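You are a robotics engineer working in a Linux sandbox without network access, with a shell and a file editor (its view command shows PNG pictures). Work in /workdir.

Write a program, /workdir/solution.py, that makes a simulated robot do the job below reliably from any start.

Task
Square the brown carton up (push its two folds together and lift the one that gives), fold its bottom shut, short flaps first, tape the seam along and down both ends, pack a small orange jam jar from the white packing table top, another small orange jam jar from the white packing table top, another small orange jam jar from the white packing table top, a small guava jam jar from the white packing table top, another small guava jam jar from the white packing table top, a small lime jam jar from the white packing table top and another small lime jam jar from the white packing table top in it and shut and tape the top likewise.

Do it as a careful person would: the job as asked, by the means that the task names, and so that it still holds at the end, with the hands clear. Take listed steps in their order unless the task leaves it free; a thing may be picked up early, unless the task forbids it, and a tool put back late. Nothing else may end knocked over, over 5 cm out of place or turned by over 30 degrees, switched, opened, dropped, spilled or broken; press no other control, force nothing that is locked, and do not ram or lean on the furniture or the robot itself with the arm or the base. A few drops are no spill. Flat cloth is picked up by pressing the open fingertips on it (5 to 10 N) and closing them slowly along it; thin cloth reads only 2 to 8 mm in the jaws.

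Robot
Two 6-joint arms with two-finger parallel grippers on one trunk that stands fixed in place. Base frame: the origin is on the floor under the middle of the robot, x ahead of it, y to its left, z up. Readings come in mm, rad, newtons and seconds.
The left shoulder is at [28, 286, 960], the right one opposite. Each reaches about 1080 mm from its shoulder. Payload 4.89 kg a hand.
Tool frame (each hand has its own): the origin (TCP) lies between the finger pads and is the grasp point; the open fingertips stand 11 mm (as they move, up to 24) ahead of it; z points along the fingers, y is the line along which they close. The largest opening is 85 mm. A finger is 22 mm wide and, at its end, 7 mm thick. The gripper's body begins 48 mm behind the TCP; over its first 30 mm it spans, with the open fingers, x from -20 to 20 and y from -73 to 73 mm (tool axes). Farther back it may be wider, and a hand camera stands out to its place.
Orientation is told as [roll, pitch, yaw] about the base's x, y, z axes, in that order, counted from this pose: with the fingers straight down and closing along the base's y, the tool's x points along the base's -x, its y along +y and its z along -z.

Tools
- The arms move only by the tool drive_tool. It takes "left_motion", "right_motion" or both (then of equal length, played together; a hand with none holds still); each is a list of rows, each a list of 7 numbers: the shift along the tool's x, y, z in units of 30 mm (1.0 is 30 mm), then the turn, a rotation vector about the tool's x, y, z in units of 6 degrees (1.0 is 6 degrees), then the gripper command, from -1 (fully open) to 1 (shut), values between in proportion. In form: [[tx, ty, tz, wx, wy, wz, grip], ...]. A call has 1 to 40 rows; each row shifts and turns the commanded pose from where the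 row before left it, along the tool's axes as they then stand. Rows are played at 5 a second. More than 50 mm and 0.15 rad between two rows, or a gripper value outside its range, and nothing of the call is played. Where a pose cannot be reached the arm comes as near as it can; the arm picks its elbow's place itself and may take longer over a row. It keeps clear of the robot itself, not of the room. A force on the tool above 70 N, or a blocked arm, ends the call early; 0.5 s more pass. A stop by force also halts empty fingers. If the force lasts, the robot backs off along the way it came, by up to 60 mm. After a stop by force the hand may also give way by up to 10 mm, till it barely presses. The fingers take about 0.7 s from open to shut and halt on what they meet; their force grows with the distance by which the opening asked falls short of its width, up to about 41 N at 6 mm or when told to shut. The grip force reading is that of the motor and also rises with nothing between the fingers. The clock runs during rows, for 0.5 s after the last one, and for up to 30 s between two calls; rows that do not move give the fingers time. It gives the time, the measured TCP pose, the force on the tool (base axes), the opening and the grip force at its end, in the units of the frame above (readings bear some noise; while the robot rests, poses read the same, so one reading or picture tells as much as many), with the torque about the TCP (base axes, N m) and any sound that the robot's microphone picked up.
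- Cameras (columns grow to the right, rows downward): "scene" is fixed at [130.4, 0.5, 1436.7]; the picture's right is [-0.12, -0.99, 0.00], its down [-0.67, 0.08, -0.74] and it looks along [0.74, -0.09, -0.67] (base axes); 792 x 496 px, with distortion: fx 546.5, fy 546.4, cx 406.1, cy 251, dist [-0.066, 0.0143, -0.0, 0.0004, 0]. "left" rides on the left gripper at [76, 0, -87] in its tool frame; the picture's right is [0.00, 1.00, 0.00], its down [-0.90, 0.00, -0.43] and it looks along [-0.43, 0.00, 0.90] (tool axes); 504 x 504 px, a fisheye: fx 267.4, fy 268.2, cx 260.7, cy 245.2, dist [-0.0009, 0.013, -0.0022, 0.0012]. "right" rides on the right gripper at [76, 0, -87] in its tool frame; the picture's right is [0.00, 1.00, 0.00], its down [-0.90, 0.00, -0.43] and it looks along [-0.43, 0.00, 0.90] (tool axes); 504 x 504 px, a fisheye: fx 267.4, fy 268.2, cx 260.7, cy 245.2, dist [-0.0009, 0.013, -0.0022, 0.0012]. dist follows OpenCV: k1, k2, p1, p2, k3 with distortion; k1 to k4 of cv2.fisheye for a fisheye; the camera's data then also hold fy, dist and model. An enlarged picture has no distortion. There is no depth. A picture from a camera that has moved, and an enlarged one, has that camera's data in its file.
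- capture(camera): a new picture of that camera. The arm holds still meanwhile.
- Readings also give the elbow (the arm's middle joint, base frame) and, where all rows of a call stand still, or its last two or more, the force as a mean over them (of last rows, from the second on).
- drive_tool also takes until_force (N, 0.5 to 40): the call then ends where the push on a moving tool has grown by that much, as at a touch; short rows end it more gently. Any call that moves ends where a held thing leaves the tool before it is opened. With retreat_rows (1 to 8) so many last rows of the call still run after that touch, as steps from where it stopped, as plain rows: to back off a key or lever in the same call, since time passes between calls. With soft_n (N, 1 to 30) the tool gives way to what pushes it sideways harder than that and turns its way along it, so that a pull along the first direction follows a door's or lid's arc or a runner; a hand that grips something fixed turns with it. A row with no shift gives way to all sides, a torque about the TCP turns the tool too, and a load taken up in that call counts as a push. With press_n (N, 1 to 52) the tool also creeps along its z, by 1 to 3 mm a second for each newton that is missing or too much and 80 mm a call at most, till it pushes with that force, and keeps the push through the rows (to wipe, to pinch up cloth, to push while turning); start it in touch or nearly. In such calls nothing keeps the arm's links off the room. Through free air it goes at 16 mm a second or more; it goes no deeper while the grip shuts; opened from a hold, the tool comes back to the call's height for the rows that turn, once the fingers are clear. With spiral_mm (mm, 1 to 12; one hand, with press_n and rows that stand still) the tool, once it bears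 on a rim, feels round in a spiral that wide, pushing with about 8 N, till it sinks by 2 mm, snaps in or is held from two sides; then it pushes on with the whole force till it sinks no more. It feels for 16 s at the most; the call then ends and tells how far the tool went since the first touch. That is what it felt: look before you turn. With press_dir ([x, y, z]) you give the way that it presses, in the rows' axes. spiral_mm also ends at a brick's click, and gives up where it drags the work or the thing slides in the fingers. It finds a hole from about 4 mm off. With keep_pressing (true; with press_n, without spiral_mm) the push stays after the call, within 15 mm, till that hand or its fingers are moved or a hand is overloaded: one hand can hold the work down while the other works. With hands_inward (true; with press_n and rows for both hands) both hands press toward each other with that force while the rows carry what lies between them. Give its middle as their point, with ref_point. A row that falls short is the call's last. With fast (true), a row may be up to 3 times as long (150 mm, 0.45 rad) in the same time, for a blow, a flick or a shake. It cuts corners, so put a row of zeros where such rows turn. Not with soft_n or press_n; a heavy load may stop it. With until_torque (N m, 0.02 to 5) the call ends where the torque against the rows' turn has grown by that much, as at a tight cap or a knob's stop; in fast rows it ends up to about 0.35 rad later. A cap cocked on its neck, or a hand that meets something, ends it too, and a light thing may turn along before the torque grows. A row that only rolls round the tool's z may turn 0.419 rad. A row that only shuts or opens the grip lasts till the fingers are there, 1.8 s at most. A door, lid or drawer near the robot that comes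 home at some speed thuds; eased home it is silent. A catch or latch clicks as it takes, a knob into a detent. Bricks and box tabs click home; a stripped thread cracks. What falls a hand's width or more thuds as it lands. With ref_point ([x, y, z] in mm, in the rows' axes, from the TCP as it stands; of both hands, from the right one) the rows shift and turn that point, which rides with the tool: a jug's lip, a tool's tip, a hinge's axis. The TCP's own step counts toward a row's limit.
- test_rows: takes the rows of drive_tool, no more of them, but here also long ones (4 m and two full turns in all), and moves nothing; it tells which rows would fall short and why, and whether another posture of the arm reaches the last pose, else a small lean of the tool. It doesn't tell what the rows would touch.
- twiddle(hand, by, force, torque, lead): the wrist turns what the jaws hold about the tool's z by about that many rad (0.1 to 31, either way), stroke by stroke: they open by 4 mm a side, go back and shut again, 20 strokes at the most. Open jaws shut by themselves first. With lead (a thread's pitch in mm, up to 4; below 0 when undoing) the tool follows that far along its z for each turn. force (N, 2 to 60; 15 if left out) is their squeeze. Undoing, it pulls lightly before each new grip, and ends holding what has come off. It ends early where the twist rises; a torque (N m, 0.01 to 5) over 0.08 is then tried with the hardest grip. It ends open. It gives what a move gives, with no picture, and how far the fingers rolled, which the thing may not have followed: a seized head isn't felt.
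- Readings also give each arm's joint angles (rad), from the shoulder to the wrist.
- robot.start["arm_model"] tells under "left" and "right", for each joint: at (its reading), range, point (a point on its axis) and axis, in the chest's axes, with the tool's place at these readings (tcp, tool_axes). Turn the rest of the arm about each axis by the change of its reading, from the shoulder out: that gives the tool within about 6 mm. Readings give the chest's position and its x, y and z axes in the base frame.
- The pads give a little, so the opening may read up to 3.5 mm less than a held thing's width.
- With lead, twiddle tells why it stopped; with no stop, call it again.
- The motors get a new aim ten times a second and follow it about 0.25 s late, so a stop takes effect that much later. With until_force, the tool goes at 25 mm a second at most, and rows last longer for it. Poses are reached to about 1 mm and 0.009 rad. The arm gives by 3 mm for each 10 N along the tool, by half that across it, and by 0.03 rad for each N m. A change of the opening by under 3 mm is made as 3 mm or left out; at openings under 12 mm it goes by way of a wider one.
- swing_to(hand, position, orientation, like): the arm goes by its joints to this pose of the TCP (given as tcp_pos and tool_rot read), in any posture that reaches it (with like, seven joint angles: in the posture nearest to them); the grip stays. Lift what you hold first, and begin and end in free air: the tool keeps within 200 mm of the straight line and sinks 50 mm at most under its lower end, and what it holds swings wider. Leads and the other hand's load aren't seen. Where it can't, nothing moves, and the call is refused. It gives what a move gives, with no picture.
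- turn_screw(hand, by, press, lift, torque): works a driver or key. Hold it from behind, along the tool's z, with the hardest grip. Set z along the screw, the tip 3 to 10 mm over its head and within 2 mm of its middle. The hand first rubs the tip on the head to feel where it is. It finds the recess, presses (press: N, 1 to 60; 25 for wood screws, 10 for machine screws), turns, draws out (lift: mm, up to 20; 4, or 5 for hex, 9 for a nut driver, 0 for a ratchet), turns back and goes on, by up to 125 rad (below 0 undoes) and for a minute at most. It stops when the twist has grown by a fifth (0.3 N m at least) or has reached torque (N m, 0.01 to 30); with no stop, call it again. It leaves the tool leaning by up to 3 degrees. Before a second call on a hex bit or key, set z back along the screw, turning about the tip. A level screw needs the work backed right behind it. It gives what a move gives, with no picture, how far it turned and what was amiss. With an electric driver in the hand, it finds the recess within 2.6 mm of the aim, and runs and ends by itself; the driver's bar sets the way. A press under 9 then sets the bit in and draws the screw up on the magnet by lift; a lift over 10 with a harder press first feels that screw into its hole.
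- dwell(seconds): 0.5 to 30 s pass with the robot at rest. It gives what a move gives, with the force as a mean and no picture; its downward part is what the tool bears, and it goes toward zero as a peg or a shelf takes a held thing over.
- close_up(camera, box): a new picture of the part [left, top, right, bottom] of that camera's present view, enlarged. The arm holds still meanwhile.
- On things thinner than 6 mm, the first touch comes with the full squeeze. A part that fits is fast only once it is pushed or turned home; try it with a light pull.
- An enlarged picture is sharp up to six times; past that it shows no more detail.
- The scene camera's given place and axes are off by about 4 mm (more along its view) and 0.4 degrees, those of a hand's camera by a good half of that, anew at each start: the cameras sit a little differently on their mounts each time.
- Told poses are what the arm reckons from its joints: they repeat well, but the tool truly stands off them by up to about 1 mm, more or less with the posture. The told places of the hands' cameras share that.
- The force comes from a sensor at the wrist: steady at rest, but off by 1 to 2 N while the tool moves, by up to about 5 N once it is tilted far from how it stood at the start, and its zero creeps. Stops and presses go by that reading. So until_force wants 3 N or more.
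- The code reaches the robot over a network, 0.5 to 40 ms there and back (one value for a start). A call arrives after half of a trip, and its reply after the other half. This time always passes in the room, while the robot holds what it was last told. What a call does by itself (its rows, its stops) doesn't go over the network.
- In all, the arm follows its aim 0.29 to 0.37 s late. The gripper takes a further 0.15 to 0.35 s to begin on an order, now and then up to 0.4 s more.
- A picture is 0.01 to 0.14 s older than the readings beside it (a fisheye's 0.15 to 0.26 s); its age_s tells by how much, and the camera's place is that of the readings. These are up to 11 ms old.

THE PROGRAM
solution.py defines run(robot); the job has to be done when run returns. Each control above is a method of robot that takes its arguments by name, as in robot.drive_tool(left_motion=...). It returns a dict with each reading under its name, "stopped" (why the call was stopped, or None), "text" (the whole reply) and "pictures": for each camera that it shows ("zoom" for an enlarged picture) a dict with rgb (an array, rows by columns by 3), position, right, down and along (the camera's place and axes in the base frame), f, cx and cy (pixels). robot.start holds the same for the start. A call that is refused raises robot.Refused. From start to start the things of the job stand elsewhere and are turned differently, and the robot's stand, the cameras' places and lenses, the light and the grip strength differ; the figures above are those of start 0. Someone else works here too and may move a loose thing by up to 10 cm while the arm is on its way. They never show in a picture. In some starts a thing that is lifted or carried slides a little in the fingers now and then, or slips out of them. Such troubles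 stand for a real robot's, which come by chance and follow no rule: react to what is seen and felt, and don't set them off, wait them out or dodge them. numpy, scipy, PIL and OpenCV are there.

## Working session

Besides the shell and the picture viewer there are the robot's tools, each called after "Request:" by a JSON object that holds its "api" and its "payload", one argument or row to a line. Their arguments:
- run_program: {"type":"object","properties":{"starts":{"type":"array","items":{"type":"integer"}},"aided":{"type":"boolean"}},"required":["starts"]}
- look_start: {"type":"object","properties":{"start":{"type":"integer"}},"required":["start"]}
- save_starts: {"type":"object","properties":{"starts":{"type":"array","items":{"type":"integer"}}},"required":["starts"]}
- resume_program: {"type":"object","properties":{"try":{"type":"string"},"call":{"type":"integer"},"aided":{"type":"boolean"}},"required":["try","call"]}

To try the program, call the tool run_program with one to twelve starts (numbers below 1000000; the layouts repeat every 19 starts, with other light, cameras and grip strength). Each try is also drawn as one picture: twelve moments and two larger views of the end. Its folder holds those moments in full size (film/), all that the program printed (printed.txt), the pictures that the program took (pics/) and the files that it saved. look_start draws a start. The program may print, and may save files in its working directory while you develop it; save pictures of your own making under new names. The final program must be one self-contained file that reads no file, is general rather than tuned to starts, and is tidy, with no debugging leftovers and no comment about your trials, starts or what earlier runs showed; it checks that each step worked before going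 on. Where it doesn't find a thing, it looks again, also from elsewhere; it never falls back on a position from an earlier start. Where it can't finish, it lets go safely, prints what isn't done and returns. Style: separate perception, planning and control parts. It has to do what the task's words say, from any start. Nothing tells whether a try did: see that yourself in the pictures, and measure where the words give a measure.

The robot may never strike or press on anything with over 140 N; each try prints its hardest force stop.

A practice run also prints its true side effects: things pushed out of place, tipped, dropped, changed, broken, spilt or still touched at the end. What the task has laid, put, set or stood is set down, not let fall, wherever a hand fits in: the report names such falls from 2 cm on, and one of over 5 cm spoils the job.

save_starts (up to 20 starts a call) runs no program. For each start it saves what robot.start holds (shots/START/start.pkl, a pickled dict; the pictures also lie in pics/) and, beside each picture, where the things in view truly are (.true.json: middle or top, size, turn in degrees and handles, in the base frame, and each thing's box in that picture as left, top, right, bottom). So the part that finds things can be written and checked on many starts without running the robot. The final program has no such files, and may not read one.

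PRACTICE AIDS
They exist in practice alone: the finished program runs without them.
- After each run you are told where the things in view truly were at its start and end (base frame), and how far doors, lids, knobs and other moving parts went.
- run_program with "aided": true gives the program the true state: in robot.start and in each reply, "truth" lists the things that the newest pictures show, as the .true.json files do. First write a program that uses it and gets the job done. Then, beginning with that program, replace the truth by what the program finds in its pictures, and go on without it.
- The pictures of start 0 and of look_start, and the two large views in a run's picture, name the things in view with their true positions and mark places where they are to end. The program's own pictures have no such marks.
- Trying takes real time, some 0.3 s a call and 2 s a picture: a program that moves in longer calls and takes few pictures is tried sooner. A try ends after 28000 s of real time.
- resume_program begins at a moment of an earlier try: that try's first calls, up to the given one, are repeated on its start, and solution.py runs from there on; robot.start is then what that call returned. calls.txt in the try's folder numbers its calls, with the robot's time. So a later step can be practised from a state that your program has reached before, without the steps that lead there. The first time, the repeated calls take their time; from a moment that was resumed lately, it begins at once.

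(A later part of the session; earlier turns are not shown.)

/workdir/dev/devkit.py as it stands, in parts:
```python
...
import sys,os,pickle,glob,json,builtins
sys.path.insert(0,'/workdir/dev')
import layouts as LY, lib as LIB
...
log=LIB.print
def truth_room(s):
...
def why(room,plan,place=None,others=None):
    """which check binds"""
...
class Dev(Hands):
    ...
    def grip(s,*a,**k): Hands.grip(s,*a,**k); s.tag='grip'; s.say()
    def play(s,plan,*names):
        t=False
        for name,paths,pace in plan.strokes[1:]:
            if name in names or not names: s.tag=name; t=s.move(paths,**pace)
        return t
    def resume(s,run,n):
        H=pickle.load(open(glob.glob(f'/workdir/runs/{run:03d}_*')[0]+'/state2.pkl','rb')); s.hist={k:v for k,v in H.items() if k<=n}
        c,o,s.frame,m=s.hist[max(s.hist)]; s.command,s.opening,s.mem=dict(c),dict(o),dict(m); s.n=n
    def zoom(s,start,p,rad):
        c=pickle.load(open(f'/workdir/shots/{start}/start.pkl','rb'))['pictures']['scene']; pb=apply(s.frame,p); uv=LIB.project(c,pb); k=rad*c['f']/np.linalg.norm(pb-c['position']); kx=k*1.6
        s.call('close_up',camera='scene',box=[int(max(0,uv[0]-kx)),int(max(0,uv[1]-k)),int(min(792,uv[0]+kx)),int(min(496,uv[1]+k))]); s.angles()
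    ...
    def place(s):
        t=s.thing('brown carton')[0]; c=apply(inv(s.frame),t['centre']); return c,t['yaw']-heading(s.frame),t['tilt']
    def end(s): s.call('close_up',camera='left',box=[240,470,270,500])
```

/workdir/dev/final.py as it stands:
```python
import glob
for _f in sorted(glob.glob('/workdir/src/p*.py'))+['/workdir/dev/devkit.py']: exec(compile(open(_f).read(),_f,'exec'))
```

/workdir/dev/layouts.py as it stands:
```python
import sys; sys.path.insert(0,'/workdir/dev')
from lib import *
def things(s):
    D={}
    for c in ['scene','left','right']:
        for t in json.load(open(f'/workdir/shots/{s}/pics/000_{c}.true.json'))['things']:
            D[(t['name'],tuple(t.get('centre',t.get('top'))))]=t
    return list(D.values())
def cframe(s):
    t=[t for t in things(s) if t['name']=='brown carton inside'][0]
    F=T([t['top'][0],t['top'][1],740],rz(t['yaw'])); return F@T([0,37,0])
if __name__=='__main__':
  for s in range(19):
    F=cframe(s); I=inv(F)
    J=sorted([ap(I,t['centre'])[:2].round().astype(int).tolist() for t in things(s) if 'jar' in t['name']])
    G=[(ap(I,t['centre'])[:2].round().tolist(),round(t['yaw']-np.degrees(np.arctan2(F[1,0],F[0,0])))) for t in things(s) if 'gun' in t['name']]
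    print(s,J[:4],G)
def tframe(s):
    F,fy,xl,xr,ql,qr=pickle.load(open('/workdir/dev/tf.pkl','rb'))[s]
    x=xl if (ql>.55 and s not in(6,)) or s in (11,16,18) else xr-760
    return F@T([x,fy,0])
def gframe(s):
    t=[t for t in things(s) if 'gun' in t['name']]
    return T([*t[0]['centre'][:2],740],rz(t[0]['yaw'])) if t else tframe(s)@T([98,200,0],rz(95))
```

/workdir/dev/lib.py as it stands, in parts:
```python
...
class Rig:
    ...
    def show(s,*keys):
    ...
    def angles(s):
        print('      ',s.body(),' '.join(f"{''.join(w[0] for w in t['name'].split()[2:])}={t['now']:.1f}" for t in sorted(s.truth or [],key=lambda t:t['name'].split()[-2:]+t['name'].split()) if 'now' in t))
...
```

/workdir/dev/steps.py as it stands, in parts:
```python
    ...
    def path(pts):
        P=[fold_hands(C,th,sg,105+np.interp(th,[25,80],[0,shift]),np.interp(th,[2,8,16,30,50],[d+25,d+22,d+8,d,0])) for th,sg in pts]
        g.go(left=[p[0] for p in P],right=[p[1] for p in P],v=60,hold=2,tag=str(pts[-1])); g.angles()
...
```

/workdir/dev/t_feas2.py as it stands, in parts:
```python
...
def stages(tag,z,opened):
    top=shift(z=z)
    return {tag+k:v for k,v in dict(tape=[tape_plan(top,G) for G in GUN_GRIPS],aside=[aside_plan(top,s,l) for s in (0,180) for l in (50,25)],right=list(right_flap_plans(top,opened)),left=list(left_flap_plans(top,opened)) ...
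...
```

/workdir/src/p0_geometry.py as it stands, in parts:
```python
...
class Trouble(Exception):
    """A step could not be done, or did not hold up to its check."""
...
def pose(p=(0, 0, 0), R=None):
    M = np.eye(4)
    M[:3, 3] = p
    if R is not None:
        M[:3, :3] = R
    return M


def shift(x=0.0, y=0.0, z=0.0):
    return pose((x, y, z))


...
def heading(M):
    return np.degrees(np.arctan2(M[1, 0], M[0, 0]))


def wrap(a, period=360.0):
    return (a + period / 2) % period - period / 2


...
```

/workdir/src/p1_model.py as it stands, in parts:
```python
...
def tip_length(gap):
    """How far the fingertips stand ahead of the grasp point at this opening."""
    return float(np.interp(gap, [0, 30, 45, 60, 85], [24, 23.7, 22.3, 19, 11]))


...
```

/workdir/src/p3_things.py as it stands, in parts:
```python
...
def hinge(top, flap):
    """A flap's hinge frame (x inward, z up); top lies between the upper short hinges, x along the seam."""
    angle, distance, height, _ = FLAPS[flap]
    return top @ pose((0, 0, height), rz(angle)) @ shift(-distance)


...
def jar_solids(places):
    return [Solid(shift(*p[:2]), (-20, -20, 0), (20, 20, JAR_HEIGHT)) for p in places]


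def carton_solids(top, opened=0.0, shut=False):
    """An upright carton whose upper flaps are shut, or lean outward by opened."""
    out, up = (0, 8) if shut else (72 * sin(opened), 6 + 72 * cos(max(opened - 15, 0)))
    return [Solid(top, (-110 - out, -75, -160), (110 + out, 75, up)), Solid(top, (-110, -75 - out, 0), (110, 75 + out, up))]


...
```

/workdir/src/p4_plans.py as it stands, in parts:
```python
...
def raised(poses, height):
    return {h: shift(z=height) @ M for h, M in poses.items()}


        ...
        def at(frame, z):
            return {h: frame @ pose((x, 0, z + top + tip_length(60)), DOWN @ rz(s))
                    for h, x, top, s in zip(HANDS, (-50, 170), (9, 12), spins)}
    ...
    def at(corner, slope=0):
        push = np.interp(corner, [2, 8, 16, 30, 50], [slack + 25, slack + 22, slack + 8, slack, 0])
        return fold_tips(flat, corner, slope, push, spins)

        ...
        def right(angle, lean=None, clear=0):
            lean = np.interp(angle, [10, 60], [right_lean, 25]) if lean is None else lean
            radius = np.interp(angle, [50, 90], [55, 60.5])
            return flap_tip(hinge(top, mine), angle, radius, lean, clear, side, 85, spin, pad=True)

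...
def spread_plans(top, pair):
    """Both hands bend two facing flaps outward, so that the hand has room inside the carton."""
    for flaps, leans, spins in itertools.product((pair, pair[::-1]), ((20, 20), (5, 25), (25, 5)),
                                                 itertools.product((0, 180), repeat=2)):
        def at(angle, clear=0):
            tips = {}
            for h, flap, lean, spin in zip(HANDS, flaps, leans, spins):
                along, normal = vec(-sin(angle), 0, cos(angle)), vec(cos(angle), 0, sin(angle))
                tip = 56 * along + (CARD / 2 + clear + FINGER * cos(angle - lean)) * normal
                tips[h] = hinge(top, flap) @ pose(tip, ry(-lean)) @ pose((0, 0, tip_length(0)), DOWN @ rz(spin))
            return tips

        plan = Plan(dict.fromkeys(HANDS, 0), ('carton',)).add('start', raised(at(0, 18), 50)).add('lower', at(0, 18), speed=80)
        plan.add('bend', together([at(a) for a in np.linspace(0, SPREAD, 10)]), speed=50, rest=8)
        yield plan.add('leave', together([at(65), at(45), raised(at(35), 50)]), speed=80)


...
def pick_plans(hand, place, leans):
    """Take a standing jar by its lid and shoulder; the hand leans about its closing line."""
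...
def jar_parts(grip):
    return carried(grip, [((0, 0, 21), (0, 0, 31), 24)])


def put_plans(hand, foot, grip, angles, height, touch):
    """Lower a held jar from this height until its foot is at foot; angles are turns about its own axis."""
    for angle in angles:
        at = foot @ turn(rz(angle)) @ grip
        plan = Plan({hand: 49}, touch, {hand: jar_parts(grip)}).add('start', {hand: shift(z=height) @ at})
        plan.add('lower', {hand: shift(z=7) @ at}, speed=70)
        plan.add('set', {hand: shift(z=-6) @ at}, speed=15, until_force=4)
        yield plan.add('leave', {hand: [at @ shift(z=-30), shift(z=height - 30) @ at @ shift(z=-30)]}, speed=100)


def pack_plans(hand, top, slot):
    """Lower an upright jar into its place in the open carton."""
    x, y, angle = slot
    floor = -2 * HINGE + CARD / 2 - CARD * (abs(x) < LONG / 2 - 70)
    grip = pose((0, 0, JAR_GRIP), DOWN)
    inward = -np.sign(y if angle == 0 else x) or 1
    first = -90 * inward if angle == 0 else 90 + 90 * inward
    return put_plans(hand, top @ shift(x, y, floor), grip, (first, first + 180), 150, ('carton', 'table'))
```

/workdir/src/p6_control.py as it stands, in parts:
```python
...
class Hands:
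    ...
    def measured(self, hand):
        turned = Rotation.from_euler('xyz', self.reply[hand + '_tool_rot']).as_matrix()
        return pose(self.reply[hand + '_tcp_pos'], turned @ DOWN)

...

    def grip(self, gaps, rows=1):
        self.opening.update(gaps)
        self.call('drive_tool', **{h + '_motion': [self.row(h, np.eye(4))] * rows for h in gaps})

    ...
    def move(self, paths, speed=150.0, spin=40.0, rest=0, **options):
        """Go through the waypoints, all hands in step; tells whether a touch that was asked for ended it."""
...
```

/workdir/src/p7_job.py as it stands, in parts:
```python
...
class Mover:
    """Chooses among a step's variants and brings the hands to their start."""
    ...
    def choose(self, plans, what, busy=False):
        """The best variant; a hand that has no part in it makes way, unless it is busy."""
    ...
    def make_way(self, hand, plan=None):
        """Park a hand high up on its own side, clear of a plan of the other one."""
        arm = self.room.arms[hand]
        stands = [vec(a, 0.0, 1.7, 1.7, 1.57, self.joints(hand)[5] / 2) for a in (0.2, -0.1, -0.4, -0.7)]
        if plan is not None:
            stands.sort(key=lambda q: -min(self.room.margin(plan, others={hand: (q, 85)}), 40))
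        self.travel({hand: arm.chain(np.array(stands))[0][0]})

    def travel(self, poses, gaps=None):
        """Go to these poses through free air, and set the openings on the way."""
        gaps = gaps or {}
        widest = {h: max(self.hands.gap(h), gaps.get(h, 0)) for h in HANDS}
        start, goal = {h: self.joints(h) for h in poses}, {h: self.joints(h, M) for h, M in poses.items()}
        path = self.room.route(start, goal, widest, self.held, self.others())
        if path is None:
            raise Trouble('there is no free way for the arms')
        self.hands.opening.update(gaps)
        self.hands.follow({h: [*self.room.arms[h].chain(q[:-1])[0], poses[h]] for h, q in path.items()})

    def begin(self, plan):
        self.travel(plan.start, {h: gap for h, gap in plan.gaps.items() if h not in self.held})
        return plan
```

Request:
{"api": "resume_program", "payload": {
  "try": "030_start12",
  "call": 121,
  "aided": true
}}

```text
start 12: the program ran to its end; ended at 273 s after 37 calls; force stops 0; side effects: none; picture: runs/031_start12/film.png
truly, at the start (base frame, mm): brown carton middle [582.0, 14.0, 742.0], turned -35.0 degrees; small orange jam jar middle [832.0, -280.0, 766.0], turned -36.0 degrees; brown carton inside top [560.0, -16.0, 813.0], turned -35.0 degrees; small orange jam jar middle [811.0, -145.0, 766.0], turned -53.0 degrees; small orange jam jar middle [767.0, -218.0, 766.0], turned -56.0 degrees; small guava jam jar middle [903.0, -209.0, 766.0], turned -46.0 degrees; small guava jam jar middle [848.0, -90.0, 766.0], turned -47.0 degrees; small lime jam jar middle [899.0, -42.0, 766.0], turned -34.0 degrees; small lime jam jar middle [975.0, -122.0, 766.0], turned -31.0 degrees; brown carton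 back bottom flap middle [650.0, -131.0, 751.0], turned to 0.0 degrees (shut 90.0, open 0.0); red tape gun middle [492.0, 234.0, 769.0], turned 50.0 degrees; brown carton left top flap middle [596.0, 96.0, 748.0], turned to 0.0 degrees (shut 90.0, open 0.0); brown carton front top flap middle [627.0, 78.0, 742.0], turned to 0.0 degrees (shut 90.0, open 0.0); brown carton left wall middle [553.0, 34.0, 748.0], turned to 2.0 degrees (shut 90.0, open 0.0); brown carton back wall middle [696.0, -67.0, 751.0], turned to 178.0 degrees (shut 90.0, open 0.0); brown carton front bottom flap middle [536.0, -50.0, 742.0], turned to 0.0 degrees (shut 90.0, open 0.0)
truly, at the end (base frame, mm): brown carton middle [647.0, 5.0, 785.0], turned -115.0 degrees; small orange jam jar middle [811.0, -145.0, 766.0], turned -53.0 degrees; small orange jam jar middle [767.0, -218.0, 766.0], turned -56.0 degrees; small guava jam jar middle [903.0, -209.0, 766.0], turned -46.0 degrees; small guava jam jar middle [848.0, -90.0, 766.0], turned -47.0 degrees; small lime jam jar middle [899.0, -42.0, 766.0], turned -34.0 degrees; small lime jam jar middle [975.0, -122.0, 766.0], turned -31.0 degrees; brown carton back top flap middle [516.0, 64.0, 864.0], turned to 0.8 degrees (shut 90.0, open 0.0); brown carton front top flap middle [646.0, 6.0, 864.0], turned to 0.8 degrees (shut 90.0, open 0.0); brown carton back wall middle [516.0, 65.0, 785.0], turned to 90.5 degrees (shut 90.0, open 0.0); brown carton front bottom flap middle [615.0, 20.0, 742.0], turned to 89.9 degrees (shut 90.0, open 0.0); brown carton back bottom flap middle [549.0, 50.0, 742.0], turned to 90.1 degrees (shut 90.0, open 0.0); brown carton left top flap middle [626.0, 132.0, 860.0], turned to 0.0 degrees (shut 90.0,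 open 0.0); brown carton right top flap middle [537.0, -62.0, 860.0], turned to -0.0 degrees (shut 90.0, open 0.0); brown carton left wall middle [626.0, 132.0, 785.0], turned to 89.5 degrees (shut 90.0, open 0.0); brown carton left bottom flap middle [611.0, 99.0, 746.0], turned to 89.7 degrees (shut 90.0, open 0.0)
truly, parts that move: brown carton back bottom flap turns from 90 (shut) to 0 (open) degrees: 0 at the start, 0 to 90.2 on the way, 90.1 at the end; brown carton left top flap turns from 90 (shut) to 0 (open) degrees: 0 at the start, 0 to 0 on the way, 0 at the end; brown carton front top flap turns from 90 (shut) to 0 (open) degrees: 0 at the start, 0 to 0.9 on the way, 0.8 at the end; brown carton left wall turns from 90 (shut) to 0 (open) degrees: 2 at the start, 2 to 89.6 on the way, 89.5 at the end; brown carton back wall turns from 90 (shut) to 0 (open) degrees: 178 at the start, 90.4 to 178 on the way, 90.5 at the end; brown carton front bottom flap turns from 90 (shut) to 0 (open) degrees: 0 at the start, 0 to 90 on the way, 89.9 at the end; brown carton right bottom flap turns from 90 (shut) to 0 (open) degrees: 89.8 at the start, 89.7 to 89.8 on the way, 89.7 at the end; brown carton left bottom flap turns from 90 (shut) to 0 (open) degrees: 89.8 at the start, 89.7 to 89.8 on the way, 89.7 at the end
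```

```bash
cd /workdir && ./lg 70 && ./mz 4 400
```

```text
/workdir/runs/031_start12
carry [15.0, 15.0] l gun 68
[122] t=216  L p[214.6 140.8 168.6] f[ 0.4  0.  -3.5] g50.4 R p[497.  121.1 169.1] f[0.1 2.1 1.9] g50.4
[123] t=217 reach L p[245.1 138.4 119.1] f[-0.1 -0.1 -3.8] g50.4 R p[466.4 123.4 119.5] f[0.6 1.9 2.5] g50.4
[124] t=219 squeeze L p[259.9 137.2 118.9] f[-5.2 -0.9 -3.1] g50.9 R p[452.2 124.2 119.7] f[4.7 3.1 1.2] g50.4
[125] t=222 carry L p[249.5 183.1 130.8] f[-5.   0.2 -4.8] g50.9 R p[431.1 117.7 131.7] f[5.4 1.3 0.8] g50.4
       c[408.1 124.7 127. ] yaw70 tilt90 bw=90.5 bbf=90.2 fbf=90.0 lbf=89.8 rbf=89.8 btf=0.8 ftf=0.9
[127] t=223 set L p[249.5 182.6 118.9] f[-5.4  0.4 -3.2] g50.9 R p[431.1 117.7 120.3] f[6.2 0.6 1.5] g50.4
[128] t=224 leave L p[231.1 190.5 118.9] f[ 0.6 -1.  -4.4] g50.4 R p[449.5 110.6 119.5] f[-0.1  2.   1.4] g50.4
[129] t=226 leave L p[206.3 198.4 168.9] f[ 0.4 -0.5 -3.8] g50.4 R p[472.7 101.8 169.5] f[0.1 2.4 1.4] g50.4
       c[407.4 125.4 114. ] yaw70 tilt90 bw=90.5 bbf=90.2 fbf=90.0 lbf=89.8 rbf=89.8 btf=0.8 ftf=0.9
carry [15.0, 15.0] r reach 29
[131] t=228  L p[208.8 202.8 167.6] f[ 0.  -2.7 -4.4] g50.4 R p[474.5 105.3 168.4] f[1.1 3.1 1.9] g50.4
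[132] t=229 reach L p[237.7 191.8 117.2] f[ 0.1 -2.  -4.4] g50.4 R p[445.2 116.2 117.6] f[0.9 2.9 2.1] g50.4
[133] t=231 squeeze L p[251.3 187.3 117.2] f[-6.7 -0.4 -4.6] g50.9 R p[432.3 121.2 118.1] f[7.4 0.6 1.1] g50.4
[134] t=236 carry L p[248.5 179.9 123.7] f[-5.7  2.4 -3.6] g50.9 R p[429.9 113.7 124.5] f[ 4.5 -0.2  0.8] g50.4
       c[408.1 126.1 120. ] yaw-89 tilt90 bw=90.5 bbf=90.1 fbf=89.9 lbf=89.8 rbf=89.8 btf=0.8 ftf=0.8
[136] t=237 set L p[248.7 180.6 112.2] f[-5.9  3.4 -2.9] g50.9 R p[429.8 113.9 113.4] f[4.5 0.5 3.4] g50.4
[137] t=238 leave L p[230.1 186.3 111.5] f[-0.4  0.8 -4.1] g50.4 R p[447.8 106.8 112.2] f[-1.   1.7  1. ] g50.4
[138] t=239 leave L p[205.7 195.7 162.3] f[-0.6  0.7 -4.2] g50.4 R p[471.7  98.6 162.2] f[-0.3  1.8  1.1] g50.4
       c[408.1 126.1 109. ] yaw160 tilt90 bw=90.5 bbf=90.1 fbf=89.9 rbf=89.8 rw=89.5 btf=0.8 ftf=0.8
carry [np.float64(0.06723418445965379), np.float64(12.468943678841903)] l gun 0
[140] t=245  L p[209.1 203.9 158.3] f[-0.7 -2.3 -5.4] g50.4 R p[472.5 101.1 158.7] f[0.8 3.2 2.4] g50.4
[141] t=247 reach L p[237.8 192.9 107.9] f[-0.8 -2.6 -5.6] g50.4 R p[443.7 111.4 108.9] f[1.  2.7 2.2] g50.4
[142] t=249 squeeze L p[251.8 188.4 108.4] f[-6.6 -0.6 -5.2] g50.9 R p[431.2 115.9 109. ] f[7.2 1.3 1.4] g50.4
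[143] t=254 carry L p[250.1 183.5  62.1] f[-6.9  2.1 -4. ] g50.9 R p[431.6 117.1  58. ] f[ 6.6 -0.5  1.2] g50.4
       c[408.1 126.1  59. ] yaw-110 tilt91 bw=90.5 bbf=90.1 fbf=89.9 lbf=89.8 rbf=89.8 rw=89.5 btf=0.8 ftf=0.8
[145] t=255 set L p[249.9 183.7  51.2] f[-6.6  1.8 -0.3] g50.9 R p[431.4 117.5  45.9] f[6.4 0.1 1.6] g50.4
[146] t=257 leave L p[231.  189.7  48.9] f[ 0.5 -0.5 -3.9] g50.4 R p[449.8 110.6  45.6] f[-0.3  2.4  1.6] g50.4
[147] t=258 leave L p[207.4 198.5  99. ] f[ 0.4 -0.3 -4.1] g50.4 R p[472.9 102.2  94.7] f[-0.1  2.7  1.5] g50.4
       c[408.1 126.1  45. ] yaw-110 tilt90 bw=90.5 bbf=90.1 fbf=89.9 btf=0.8 ftf=0.8 ltf=0.0 rtf=-0.0
carry [np.float64(7.838434573671492), 15.0] l gun 8
[149] t=263  L p[209.6 198.3 104.5] f[ 0.2 -0.2 -3.1] g50.4 R p[472.  100.8 100.8] f[-0.6  2.   1.4] g50.4
[150] t=265 reach L p[238.  187.2  54.6] f[ 0.3 -0.1 -2.4] g50.4 R p[442.5 111.6  51.1] f[-0.3  2.7  0.7] g50.4
[151] t=267 squeeze L p[251.7 182.6  54.5] f[-7.2  2.4 -3. ] g50.9 R p[430.2 115.7  51. ] f[ 6.6 -0.6  0.9] g50.4
[152] t=269 carry L p[211.5  88.9  66.3] f[-5.3  0.1 -2.8] g50.9 R p[390.6 153.3  63.7] f[6.2 2.9 1.2] g50.4
       c[367.1 145.9  58. ] yaw-70 tilt90 bw=90.5 bbf=90.1 fbf=89.9 lbf=89.7 rbf=89.7 rw=89.5 btf=0.8 ftf=0.8
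[154] t=271 set L p[211.5  89.   54.2] f[-6.2 -0.1 -2.5] g50.9 R p[390.4 153.3  51. ] f[7.2 3.  1.2] g50.4
[155] t=272 leave L p[192.2  82.4  54.4] f[ 0.4  1.2 -2.2] g50.4 R p[408.7 160.3  51.2] f[0.1 2.  1.5] g50.4
[156] t=273 leave L p[169.2  74.1 104.7] f[ 0.8  0.8 -2.3] g50.4 R p[433.1 169.5 101. ] f[-0.2  1.8  0.7] g50.4
       c[367.1 145.9  45. ] yaw-70 tilt90 bw=90.5 bbf=90.1 fbf=89.9 lw=89.5 btf=0.8 ftf=0.8 ltf=0.0 rtf=-0.0
      C c[367.1 145.9  45. ] yaw-70 size=[210.0, 86.0, 4.0] tilt=90 foot_top_z=[742.0, 828.0]
      C back top flap c[232.7  95.  124. ] p[232.   95.7  88. ] ax[-35.  94.   0.] now=0.8
      C front top flap c[365.7 145.9 124. ] p[367.1 145.9  88. ] ax[ 35. -94.   0.] now=0.8
      C back wall c[232.   95.7  45. ] p[270.9  -2.6  45. ] ax[   0.    0. -100.] now=90.5
      C front bottom flap c[333.9 133.9   2. ] p[367.1 145.9   2. ] ax[-35.  94.   0.] now=89.9
      C back bottom flap c[266.  108.5   2. ] p[232.7  95.    2. ] ax[ 35. -94.   0.] now=90.1
      C left top flap c[262.4 220.9 120. ] p[262.4 220.9  84. ] ax[93. 35.  0.] now=0.0
      C right top flap c[336.7  20.8 120. ] p[336.7  20.8  84. ] ax[-93. -35.   0.] now=-0.0
      C left wall c[262.4 220.9  45. ] p[197.4 194.   45. ] ax[   0.    0. -100.] now=89.5
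['169_zoom.png', '173_zoom.png', '179_zoom.png', '183_zoom.png', '189_zoom.png', '193_zoom.png', '199_zoom.png', '203_zoom.png']
```

View /workdir/view/m.png

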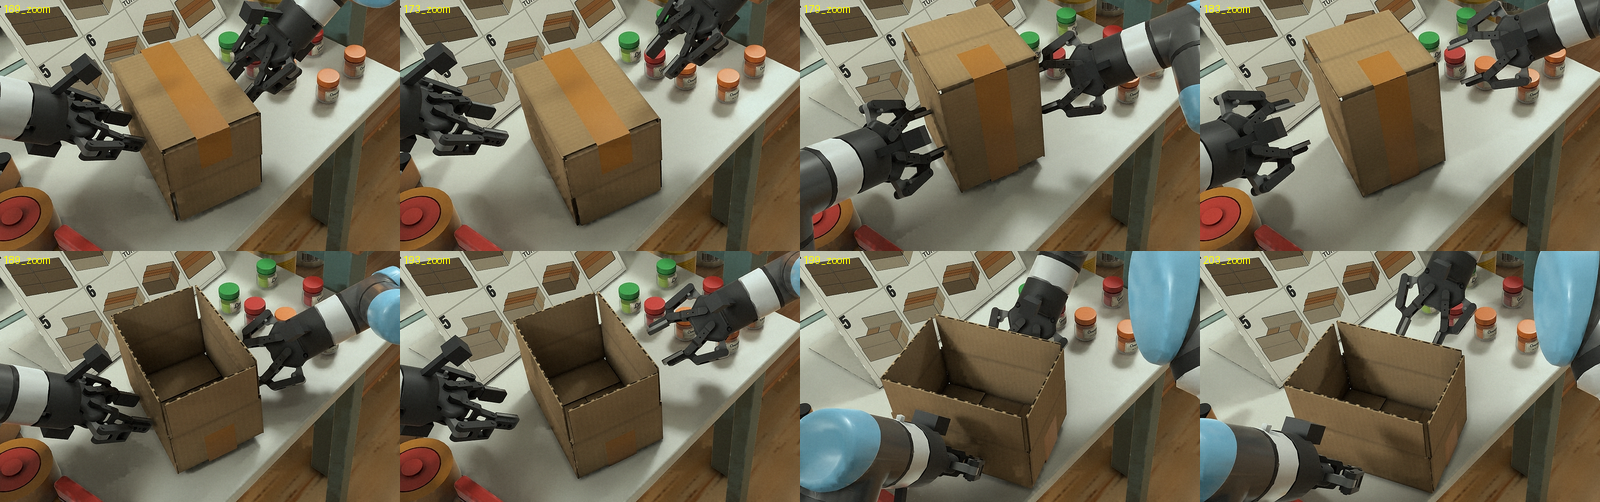

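```bash
cd /workdir
cat > solution.py <<'E'
import sys; sys.path.insert(0,'/workdir/dev')
from final import *
def run(robot):
    F,room,gun,flat,jars=truth_room(12)
    g=Dev(robot); g.resume(31,156); m=Mover(g,room)
    look=lambda:g.zoom(12,[330,130,80],170)
    def seen():
        c,yaw,_=g.place(); R=rz(wrap(yaw-110,180)+110); return pose(c*(1,1,0)+R@(0,71.75,0)+(0,0,83.75),R)
    try:
        top=pose((299.5,120.8,83.75),rz(110))
        room.solids['carton']=carton_solids(top)
        for pair in (('left','right'),('near','far')):
            plan=m.choose(spread_plans(top,pair),'spread'); log(why(room,plan)); m.begin(plan); g.play(plan,'lower','bend'); look(); g.play(plan,'leave'); look()
            top=seen(); log(top[:3,3],heading(top)); room.solids['carton']=carton_solids(top,45)
        m.make_way('left')
        left=sorted(jars,key=lambda j:JAR_ORDER.index(j[0]))
        for slot in JAR_SLOTS[:4]:
            kind,p=left.pop(0); room.solids['jars']=jar_solids([q for _,q in left]); room.solids['jar']=jar_solids([p])
            plan=m.choose(pick_plans('right',p,(0,)),'pick'); log(kind,p,why(room,plan)); m.begin(plan); g.play(plan,'reach'); g.grip({'right':0}); g.play(plan,'lift')
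            del room.solids['jar']; m.held['right']=jar_parts(plan.notes['grip'])
            plan=m.choose(pack_plans('right',top,slot),'pack'); log(why(room,plan)); m.begin(plan); g.play(plan,'lower','set'); look()
            g.grip({'right':49}); del m.held['right']; g.play(plan,'leave')
        look(); g.show('jar')
    except Trouble as e: log('TROUBLE',e)
    g.end()
E
```

```text
(no output)
```

Request:
{"api": "resume_program", "payload": {
  "try": "031_start12",
  "call": 156,
  "aided": true
}}

```text
start 12: the program ran to its end; ended at 381 s after 51 calls; force stops 1, the hardest at 98 N; side effects: parcel jar4 is still touched; parcel back top is still touched; picture: runs/032_start12/film.png
truly, at the start (base frame, mm): brown carton middle [582.0, 14.0, 742.0], turned -35.0 degrees; small orange jam jar middle [832.0, -280.0, 766.0], turned -36.0 degrees; brown carton inside top [560.0, -16.0, 813.0], turned -35.0 degrees; small orange jam jar middle [811.0, -145.0, 766.0], turned -53.0 degrees; small orange jam jar middle [767.0, -218.0, 766.0], turned -56.0 degrees; small guava jam jar middle [903.0, -209.0, 766.0], turned -46.0 degrees; small guava jam jar middle [848.0, -90.0, 766.0], turned -47.0 degrees; small lime jam jar middle [899.0, -42.0, 766.0], turned -34.0 degrees; small lime jam jar middle [975.0, -122.0, 766.0], turned -31.0 degrees; brown carton back bottom flap middle [650.0, -131.0, 751.0], turned to 0.0 degrees (shut 90.0, open 0.0); red tape gun middle [492.0, 234.0, 769.0], turned 50.0 degrees; brown carton left top flap middle [596.0, 96.0, 748.0], turned to 0.0 degrees (shut 90.0, open 0.0); brown carton front top flap middle [627.0, 78.0, 742.0], turned to 0.0 degrees (shut 90.0, open 0.0); brown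 carton left wall middle [553.0, 34.0, 748.0], turned to 2.0 degrees (shut 90.0, open 0.0); brown carton back wall middle [696.0, -67.0, 751.0], turned to 178.0 degrees (shut 90.0, open 0.0); brown carton front bottom flap middle [536.0, -50.0, 742.0], turned to 0.0 degrees (shut 90.0, open 0.0)
truly, at the end (base frame, mm): brown carton middle [564.0, 34.0, 786.0], turned -127.0 degrees; small orange jam jar middle [511.0, 158.0, 773.0], turned 152.0 degrees; brown carton inside top [507.0, 76.0, 748.0], turned -127.0 degrees; small orange jam jar middle [572.0, 102.0, 774.0], turned -107.0 degrees; small orange jam jar middle [518.0, 101.0, 772.0], turned -50.0 degrees; small guava jam jar middle [465.0, 98.0, 843.0], turned -131.0 degrees; small guava jam jar middle [848.0, -90.0, 766.0], turned -47.0 degrees; brown carton back top flap middle [441.0, 124.0, 863.0], turned to -13.8 degrees (shut 90.0, open 0.0); brown carton back wall middle [448.0, 119.0, 785.0], turned to 90.5 degrees (shut 90.0, open 0.0); brown carton front top flap middle [573.0, 26.0, 863.0], turned to -20.7 degrees (shut 90.0, open 0.0); brown carton back bottom flap middle [477.0, 97.0, 742.0], turned to 90.0 degrees (shut 90.0, open 0.0); brown carton right top flap middle [425.0, -31.0, 847.0], turned to -51.0 degrees (shut 90.0, open 0.0); brown carton right wall middle [442.0, -9.0, 786.0], turned to 89.5 degrees (shut 90.0, open 0.0); brown carton left wall middle [570.0, 162.0, 786.0], turned to 89.5 degrees (shut 90.0, open 0.0); brown carton right bottom flap middle [463.0, 19.0, 746.0], turned to 89.7 degrees (shut 90.0, open 0.0); brown carton left top flap middle [587.0, 186.0, 845.0], turned to -55.3 degrees (shut 90.0, open 0.0)
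truly, parts that move: brown carton back bottom flap turns from 90 (shut) to 0 (open) degrees: 0 at the start, 0 to 90.2 on the way, 90 at the end; brown carton left top flap turns from 90 (shut) to 0 (open) degrees: 0 at the start, -102.8 to 0 on the way, -55.3 at the end; brown carton front top flap turns from 90 (shut) to 0 (open) degrees: 0 at the start, -20.7 to 0.9 on the way, -20.7 at the end; brown carton left wall turns from 90 (shut) to 0 (open) degrees: 2 at the start, 2 to 89.5 on the way, 89.5 at the end; brown carton back wall turns from 90 (shut) to 0 (open) degrees: 178 at the start, 90.4 to 178 on the way, 90.5 at the end; brown carton front bottom flap turns from 90 (shut) to 0 (open) degrees: 0 at the start, 0 to 90 on the way, 89.9 at the end; brown carton right bottom flap turns from 90 (shut) to 0 (open) degrees: 89.8 at the start, 89.7 to 89.8 on the way, 89.7 at the end; brown carton left bottom flap turns from 90 (shut) to 0 (open) degrees: 89.8 at the start, 89.7 to 89.8 on the way, 89.7 at the end
```

```bash
cd /workdir && W=200 ./lg 90 && ./mz 3 520
```

```text
/workdir/runs/032_start12
l gun 48
[157] t=279  L p[253.  104.3 215. ] f[-0.   0.6 -1.3] g0.0 R p[345.3 138.9 216.5] f[-0.4  1.2  0.3] g0.0
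[158] t=281 lower L p[252.7 103.9 164.9] f[ 0.6  0.1 -0.4] g0.0 R p[345.6 138.6 168.1] f[-0.3  1.1  0.5] g0.0
[159] t=287 bend L p[172.1  74.7 102.9] f[ 0.5  0.5 -0.9] g0.0 R p[426.1 168.3 105.3] f[0.1 0.8 0.2] g0.0
       c[297.8 119.1  71. ] yaw-70 tilt101 bw=90.5 bbf=90.1 lbf=89.7 rbf=89.7 btf=-9.1 ltf=0.0 rtf=-0.0
[161] t=289 leave L p[203.7  85.9 212.5] f[ 0.1  0.8 -1. ] g0.0 R p[394.6 156.9 214.1] f[0.1 1.1 0.2] g0.0
       c[284.4  77.3  45. ] yaw-85 tilt90 bw=90.5 lw=89.5 rw=89.5 btf=-9.2 ftf=-20.7 ltf=0.0 rtf=-0.0
[212.9  71.1  83.8] 95.0
l leaflet 41
[163] t=293  L p[205.8 156.  210.9] f[ 1.1 -1.3 -1.2] g0.0 R p[219.4 -12.5 213.5] f[-0.8  0.3 -0.3] g0.0
[164] t=294 lower L p[205.7 156.1 160.9] f[ 0.8 -1.1 -0.7] g0.0 R p[219.  -12.9 164. ] f[-1.4  0.7 -0.2] g0.0
[165] t=301 bend L p[198.8 242.2 100.3] f[ 0.8 -1.5  2. ] g0.0 R p[226.9 -98.8 102.1] f[-1.3  0.5  2.6] g0.0
       c[283.7  90.8  45. ] yaw-85 tilt90 lbf=89.7 rbf=89.7 lw=89.5 rw=89.5 ltf=-102.8 rtf=-95.5
[167] t=303 leave L p[201.5 207.7 207.9] f[ 0.6 -0.8 -1.6] g0.0 R p[224.  -65.4 210.7] f[-1.2  0.5  0.2] g0.0
       c[282.9  94.3  45. ] yaw-85 tilt90 lbf=89.7 lw=89.5 rw=89.5 btf=-9.2 ftf=-20.7 ltf=-55.3 rtf=-51.1
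[211.5  88.1  83.8] 95.0
[169] t=305  L p[139.9 183.5 351.1] f[ 0.6  0.4 -0.6] g0.0 R p[224.  -65.4 210.3] f[-0.7  0.4  0. ] g0.0
orange [699.4  75.2   0. ] r around 30
[170] t=308  L p[139.7 183.4 351.2] f[0.4 0.2 0. ] g0.0 R p[698.3  76.2 125.1] f[-0.6  0.8  0.3] g64.3
[171] t=310 reach L p[139.8 183.4 351.1] f[ 0.8  0.2 -0.5] g0.0 R p[698.4  75.8  55.3] f[-0.7 -0.3 -0.1] g64.3
[172] t=312 grip L p[139.9 183.3 351.1] f[ 0.7  0.4 -0.4] g0.0 R p[698.4  75.6  55.1] f[-0.4 -0.3  0.1] g39.7
[173] t=314 lift L p[140.  183.4 351.1] f[ 0.8  0.5 -0.4] g0.0 R p[698.3  75.8 129.9] f[-0.5 -0.4 -1.6] g39.7
[174] t=316  L p[ 71.4 318.6 350.6] f[ 0.6  0.4 -0.2] g0.0 R p[698.3  75.9 129.9] f[-0.6 -0.3 -0.7] g39.7
r gun 11
[175] t=322  L p[ 71.5 318.5 350.5] f[0.8 0.2 0. ] g0.0 R p[163.3 154.  213.3] f[-0.5  0.4 -1.2] g40.0
[176] t=324 lower L p[ 71.4 318.5 350.6] f[ 0.7  0.3 -0.3] g0.0 R p[162.6 154.3  73.3] f[-1.6 -1.1  6.7] g40.0
[177] t=326 set L p[ 72.4 319.  350.8] f[ 0.7  0.3 -0.2] g0.0 R p[162.2 154.5  73.6] f[-1.4  0.6  3.1] g40.0 stopped in row 3 (right hand): TOUCH
       c[282.9  94.3  45. ] yaw-85 tilt90 bw=90.5 bbf=90.0 lbf=89.7 lw=89.5 btf=-8.7 ltf=-55.3
[179] t=328 grip L p[ 72.4 319.  350.8] f[ 0.6  0.1 -0.1] g0.0 R p[162.7 154.4  74.6] f[0.1 0.4 0.4] g48.8
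[180] t=330 leave L p[ 72.5 319.  350.8] f[0.6 0.4 0.1] g0.0 R p[163.1 153.6 215.3] f[-0.6  0.4  0. ] g48.8
orange [589.1 155.8   0. ] r jars 16
[181] t=334  L p[ 72.4 319.  350.9] f[ 0.6 -0.1 -0.5] g0.0 R p[587.7 156.3 127.5] f[-0.7  0.1 -0.4] g64.0
[182] t=336 reach L p[ 72.4 319.  350.8] f[ 0.7  0.1 -0.3] g0.0 R p[587.8 156.6  57.8] f[-0.7 -0.1  0.2] g64.0
[183] t=338 grip L p[ 72.5 319.  350.8] f[ 0.7  0.1 -0.5] g0.0 R p[587.9 156.5  57.9] f[-0.6  0.4  0.1] g40.0
[184] t=339 lift L p[ 72.5 319.  350.8] f[ 0.8  0.3 -0.2] g0.0 R p[587.7 156.4 132.9] f[-0.5  0.2 -0.9] g40.0
r gun 81
[185] t=341  L p[ 72.5 318.7 350.9] f[ 1.   0.1 -0.3] g0.0 R p[244.9 160.5 216. ] f[-0.7 -0.1 -0.6] g40.0
[186] t=344 lower L p[ 72.4 319.1 350.8] f[ 0.6  0.6 -0.3] g0.0 R p[244.3 160.7  72.4] f[-0.5 -0.1 -0.9] g40.0
[187] t=346 set L p[ 72.5 319.  350.8] f[ 0.8  0.4 -0.1] g0.0 R p[245.3 160.9  66.2] f[-0.6 -0.6 -0.7] g40.0 stopped in row 5 (right hand): TOUCH
       c[287.2 104.2  45. ] yaw-82 tilt90 bw=90.5 bbf=90.0 fbf=89.9 lbf=89.7 lw=89.5 ftf=-20.7 ltf=-55.4
[189] t=347 grip L p[ 72.4 319.  350.8] f[ 0.5  0.8 -0.1] g0.0 R p[245.1 160.8  66.2] f[-0.5 -0.2  0.2] g48.8
[190] t=349 leave L p[ 72.4 319.1 350.8] f[ 0.8  0.1 -0.3] g0.0 R p[245.  160.8 211.5] f[-0.2  0.1 -0.3] g48.8
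orange [609.6  73.1   0. ] r table 34
[191] t=352  L p[ 72.5 319.  350.9] f[ 1.1  0.2 -0.2] g0.0 R p[608.1  73.7 123.5] f[-0.8 -0.3  0.1] g63.7
[192] t=354 reach L p[ 72.7 319.  350.8] f[ 0.7  0.6 -0.1] g0.0 R p[607.6  73.6  54.2] f[-0.6  0.1  0.5] g63.7
[193] t=355 grip L p[ 72.7 319.1 350.8] f[ 0.7  0.6 -0.3] g0.0 R p[607.8  73.7  53.9] f[-0.6  0.4  0.4] g40.0
[194] t=356 lift L p[ 72.8 319.  350.8] f[ 0.6  0.5 -0.4] g0.0 R p[607.7  73.5 128.9] f[-0.6  0.6 -1.2] g40.0
r gun 52
[195] t=359  L p[ 72.6 319.1 350.8] f[ 0.8  0.6 -0.2] g0.0 R p[205.9 129.7 212.4] f[-0.8  0.1 -0.9] g40.0
[196] t=362 lower L p[ 72.7 319.  350.8] f[ 0.8  0.5 -0.4] g0.0 R p[205.9 130.2  70.4] f[-1.5  0.2  2.4] g40.0
[197] t=363 set L p[ 72.7 319.1 350.7] f[ 0.8  0.5 -0.2] g0.0 R p[206.2 130.4  70.2] f[-1.1  1.   1.2] g40.0 stopped in row 3 (right hand): TOUCH
       c[288.6 107.   45. ] yaw-82 tilt90 bw=90.5 bbf=90.0 fbf=89.9 lbf=89.7 lw=89.5 btf=-8.1 ltf=-55.3
[199] t=365 grip L p[ 72.7 319.  350.8] f[ 0.8  0.4 -0.3] g0.0 R p[205.8 129.7  70.5] f[-0.8  2.1  2.4] g48.8
[200] t=367 leave L p[ 72.7 319.  350.8] f[ 0.7  0.  -0.4] g0.0 R p[206.2 129.2 211.9] f[-0.8 -0.1 -0.7] g48.8
guava [699.4 175.6   0. ] r around 17
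[201] t=370  L p[ 72.7 319.  350.8] f[ 0.5  0.5 -0.8] g0.0 R p[697.5 176.5 124.5] f[-0.9  0.2  0. ] g64.8
[202] t=372 reach L p[ 72.7 319.1 350.8] f[ 0.7  0.6 -0.7] g0.0 R p[697.8 176.4  54.6] f[-0.3  0.1  0.3] g64.8
[203] t=374 grip L p[ 72.8 319.2 350.8] f[ 0.8  0.6 -0.7] g0.0 R p[697.8 176.4  54.6] f[-0.6  0.1  0.2] g40.0
[204] t=375 lift L p[ 72.9 319.2 350.7] f[ 1.1  0.6 -0.5] g0.0 R p[697.7 176.1 129.4] f[-0.7  0.1 -1.8] g40.0
r gun 6
[205] t=378  L p[ 72.9 319.  350.7] f[ 0.6  0.4 -0.4] g0.0 R p[179.3  82.9 208.9] f[-0.8  0.2 -0.8] g40.0
[206] t=381 lower L p[ 72.4 319.2 350.6] f[ 0.9 -0.2  0.1] g0.0 R p[174.8  85.6 131.5] f[0.5 2.6 2.5] g40.3 stops so far: 1, the hardest at 98 N stopped in row 10 (right hand): the force on the tool p
TROUBLE stopped in row 10 (right hand): the force on the tool passed its limit at 98 N (the readings are from after the stop); the commanded pose is now the measured one
['209_zoom.png', '211_zoom.png', '216_zoom.png', '218_zoom.png', '229_zoom.png', '241_zoom.png', '251_zoom.png']
```

View /workdir/view/m.png

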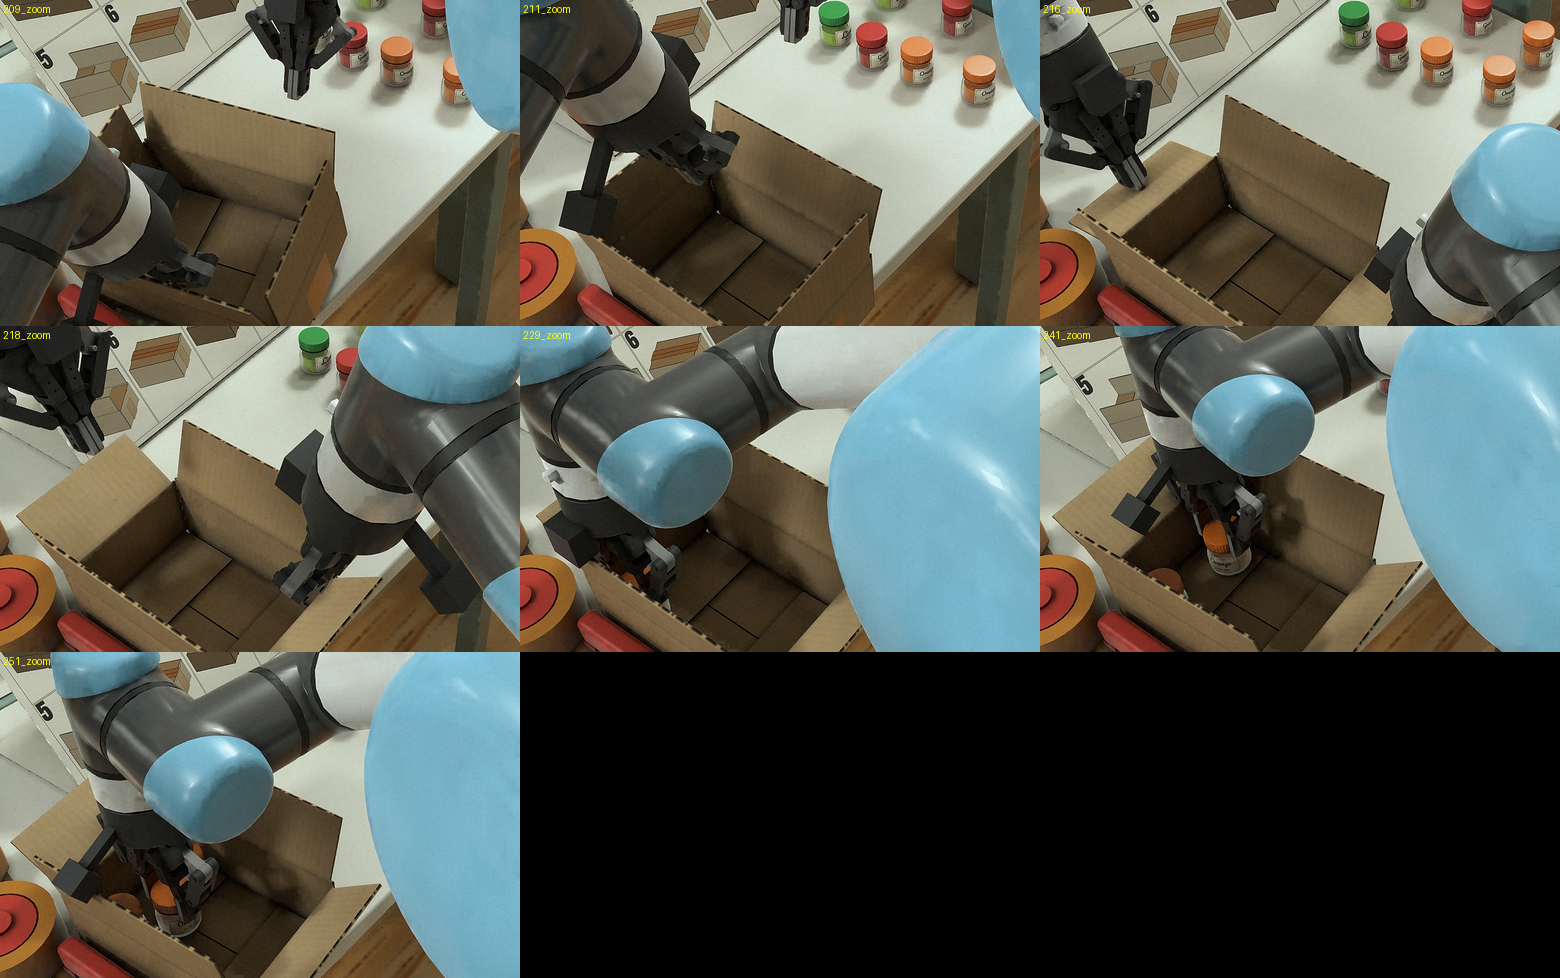

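```bash
cd /workdir && python3 - <<'E'
s=open('src/p4_plans.py').read()
s=s.replace('''                tip = 56 * along + (CARD / 2 + clear + FINGER * cos(angle - lean)) * normal
                tips[h] = hinge(top, flap) @ pose(tip, ry(-lean)) @ pose((0, 0, tip_length(0)), DOWN @ rz(spin))''','''                corner = 42 * along + (CARD / 2 + clear) * normal
                tips[h] = hinge(top, flap) @ pose(corner, ry(-lean)) @ pose((FINGER, 0, tip_length(0)), DOWN @ rz(spin))''')
s=s.replace("raised(at(0, 18), 50)).add('lower', at(0, 18), speed=80)","raised(at(0, 22), 55)).add('lower', at(0, 22), speed=80)").replace("at(65), at(45), raised(at(35), 50)","at(70), at(45), raised(at(35), 55)")
s=s.replace('''        plan.add('lower', {hand: shift(z=7) @ at}, speed=70)
        plan.add('set', {hand: shift(z=-6) @ at}, speed=15, until_force=4)
''','''        plan.add('set', {hand: [shift(z=5) @ at, shift(z=-5) @ at]}, speed=25, until_force=5)
''')
s=s.replace("(first, first + 180), 150,","(first, first + 180), 165,")
open('src/p4_plans.py','w').write(s)
s=open('src/p7_job.py').read()
s=s.replace('''for h, q in path.items()})
''','''for h, q in path.items()})
        self.hands.settle(poses)
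''')
open('src/p7_job.py','w').write(s)
s=open('src/p6_control.py').read()
s=s.replace('''    def grip(self, gaps''','''    def settle(self, hands):
        """In free air a hand stands where it was sent; if not, the account of its aim is set right."""
        for h in hands:
            if np.linalg.norm((self.measured(h) - self.command[h]) * (100, 100, 100, 1)) > 2.5:
                self.command[h] = self.measured(h)

    def grip(self, gaps''')
open('src/p6_control.py','w').write(s)
s=open('solution.py').read()
s=s.replace("(('left','right'),('near','far'))","(('near','far'),('left','right'))").replace("g.play(plan,'lower','bend'); look();","g.play(plan,'lower')\n            P=plan.strokes[2][1]\n            for i in (0,4,7): g.move({h:p[i:{0:4,4:7,7:10}[i]] for h,p in P.items()},speed=50,rest=8*(i==7)); g.angles()\n            look();")
s=s.replace("g.play(plan,'lower','set'); look()","g.play(plan,'set'); look()").replace("JAR_SLOTS[:4]","JAR_SLOTS[:5]").replace("        m.make_way('left')","        if max(t['now'] for t in g.truth if 'top flap' in t['name'])>-35: raise Trouble('flaps')\n        m.make_way('left')")
open('solution.py','w').write(s)
E
```

```text
(no output)
```

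Request:
{"api": "resume_program", "payload": {
  "try": "031_start12",
  "call": 156,
  "aided": true
}}

```text
start 12: the program ran to its end; ended at 422 s after 65 calls; force stops 0; side effects: none; picture: runs/033_start12/film.png
truly, at the start (base frame, mm): brown carton middle [582.0, 14.0, 742.0], turned -35.0 degrees; small orange jam jar middle [832.0, -280.0, 766.0], turned -36.0 degrees; brown carton inside top [560.0, -16.0, 813.0], turned -35.0 degrees; small orange jam jar middle [811.0, -145.0, 766.0], turned -53.0 degrees; small orange jam jar middle [767.0, -218.0, 766.0], turned -56.0 degrees; small guava jam jar middle [903.0, -209.0, 766.0], turned -46.0 degrees; small guava jam jar middle [848.0, -90.0, 766.0], turned -47.0 degrees; small lime jam jar middle [899.0, -42.0, 766.0], turned -34.0 degrees; small lime jam jar middle [975.0, -122.0, 766.0], turned -31.0 degrees; brown carton back bottom flap middle [650.0, -131.0, 751.0], turned to 0.0 degrees (shut 90.0, open 0.0); red tape gun middle [492.0, 234.0, 769.0], turned 50.0 degrees; brown carton left top flap middle [596.0, 96.0, 748.0], turned to 0.0 degrees (shut 90.0, open 0.0); brown carton front top flap middle [627.0, 78.0, 742.0], turned to 0.0 degrees (shut 90.0, open 0.0); brown carton left wall middle [553.0, 34.0, 748.0], turned to 2.0 degrees (shut 90.0, open 0.0); brown carton back wall middle [696.0, -67.0, 751.0], turned to 178.0 degrees (shut 90.0, open 0.0); brown carton front bottom flap middle [536.0, -50.0, 742.0], turned to 0.0 degrees (shut 90.0, open 0.0)
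truly, at the end (base frame, mm): brown carton middle [652.0, 14.0, 785.0], turned -113.0 degrees; small orange jam jar middle [575.0, 120.0, 773.0], turned 166.0 degrees; brown carton inside top [586.0, 42.0, 748.0], turned -113.0 degrees; small orange jam jar middle [648.0, 84.0, 773.0], turned -88.0 degrees; small orange jam jar middle [597.0, 69.0, 772.0], turned -35.0 degrees; small guava jam jar middle [554.0, 46.0, 770.0], turned -122.0 degrees; small guava jam jar middle [610.0, 21.0, 770.0], turned -177.0 degrees; small lime jam jar middle [899.0, -42.0, 766.0], turned -34.0 degrees; small lime jam jar middle [975.0, -122.0, 766.0], turned -31.0 degrees; brown carton front top flap middle [677.0, 3.0, 851.0], turned to -50.2 degrees (shut 90.0, open 0.0); brown carton back top flap middle [494.0, 81.0, 850.0], turned to -52.2 degrees (shut 90.0, open 0.0); brown carton right top flap middle [533.0, -82.0, 846.0], turned to -51.4 degrees (shut 90.0, open 0.0); brown carton left top flap middle [639.0, 166.0, 845.0], turned to -53.5 degrees (shut 90.0, open 0.0); brown carton right wall middle [543.0, -56.0, 785.0], turned to 89.5 degrees (shut 90.0, open 0.0); brown carton back wall middle [520.0, 70.0, 785.0], turned to 90.5 degrees (shut 90.0, open 0.0); brown carton left wall middle [628.0, 140.0, 785.0], turned to 89.5 degrees (shut 90.0, open 0.0)
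truly, parts that move: brown carton back bottom flap turns from 90 (shut) to 0 (open) degrees: 0 at the start, 0 to 90.1 on the way, 90 at the end; brown carton left top flap turns from 90 (shut) to 0 (open) degrees: 0 at the start, -99.8 to 0 on the way, -53.5 at the end; brown carton front top flap turns from 90 (shut) to 0 (open) degrees: 0 at the start, -94 to 0.8 on the way, -50.2 at the end; brown carton left wall turns from 90 (shut) to 0 (open) degrees: 2 at the start, 2 to 89.5 on the way, 89.5 at the end; brown carton back wall turns from 90 (shut) to 0 (open) degrees: 178 at the start, 90.4 to 178 on the way, 90.5 at the end; brown carton front bottom flap turns from 90 (shut) to 0 (open) degrees: 0 at the start, 0 to 90 on the way, 90 at the end; brown carton back top flap turns from 90 (shut) to 0 (open) degrees: 0.8 at the start, -98.1 to 0.8 on the way, -52.2 at the end; brown carton right top flap turns from 90 (shut) to 0 (open) degrees: -0 at the start, -96.7 to -0 on the way, -51.4 at the end
```

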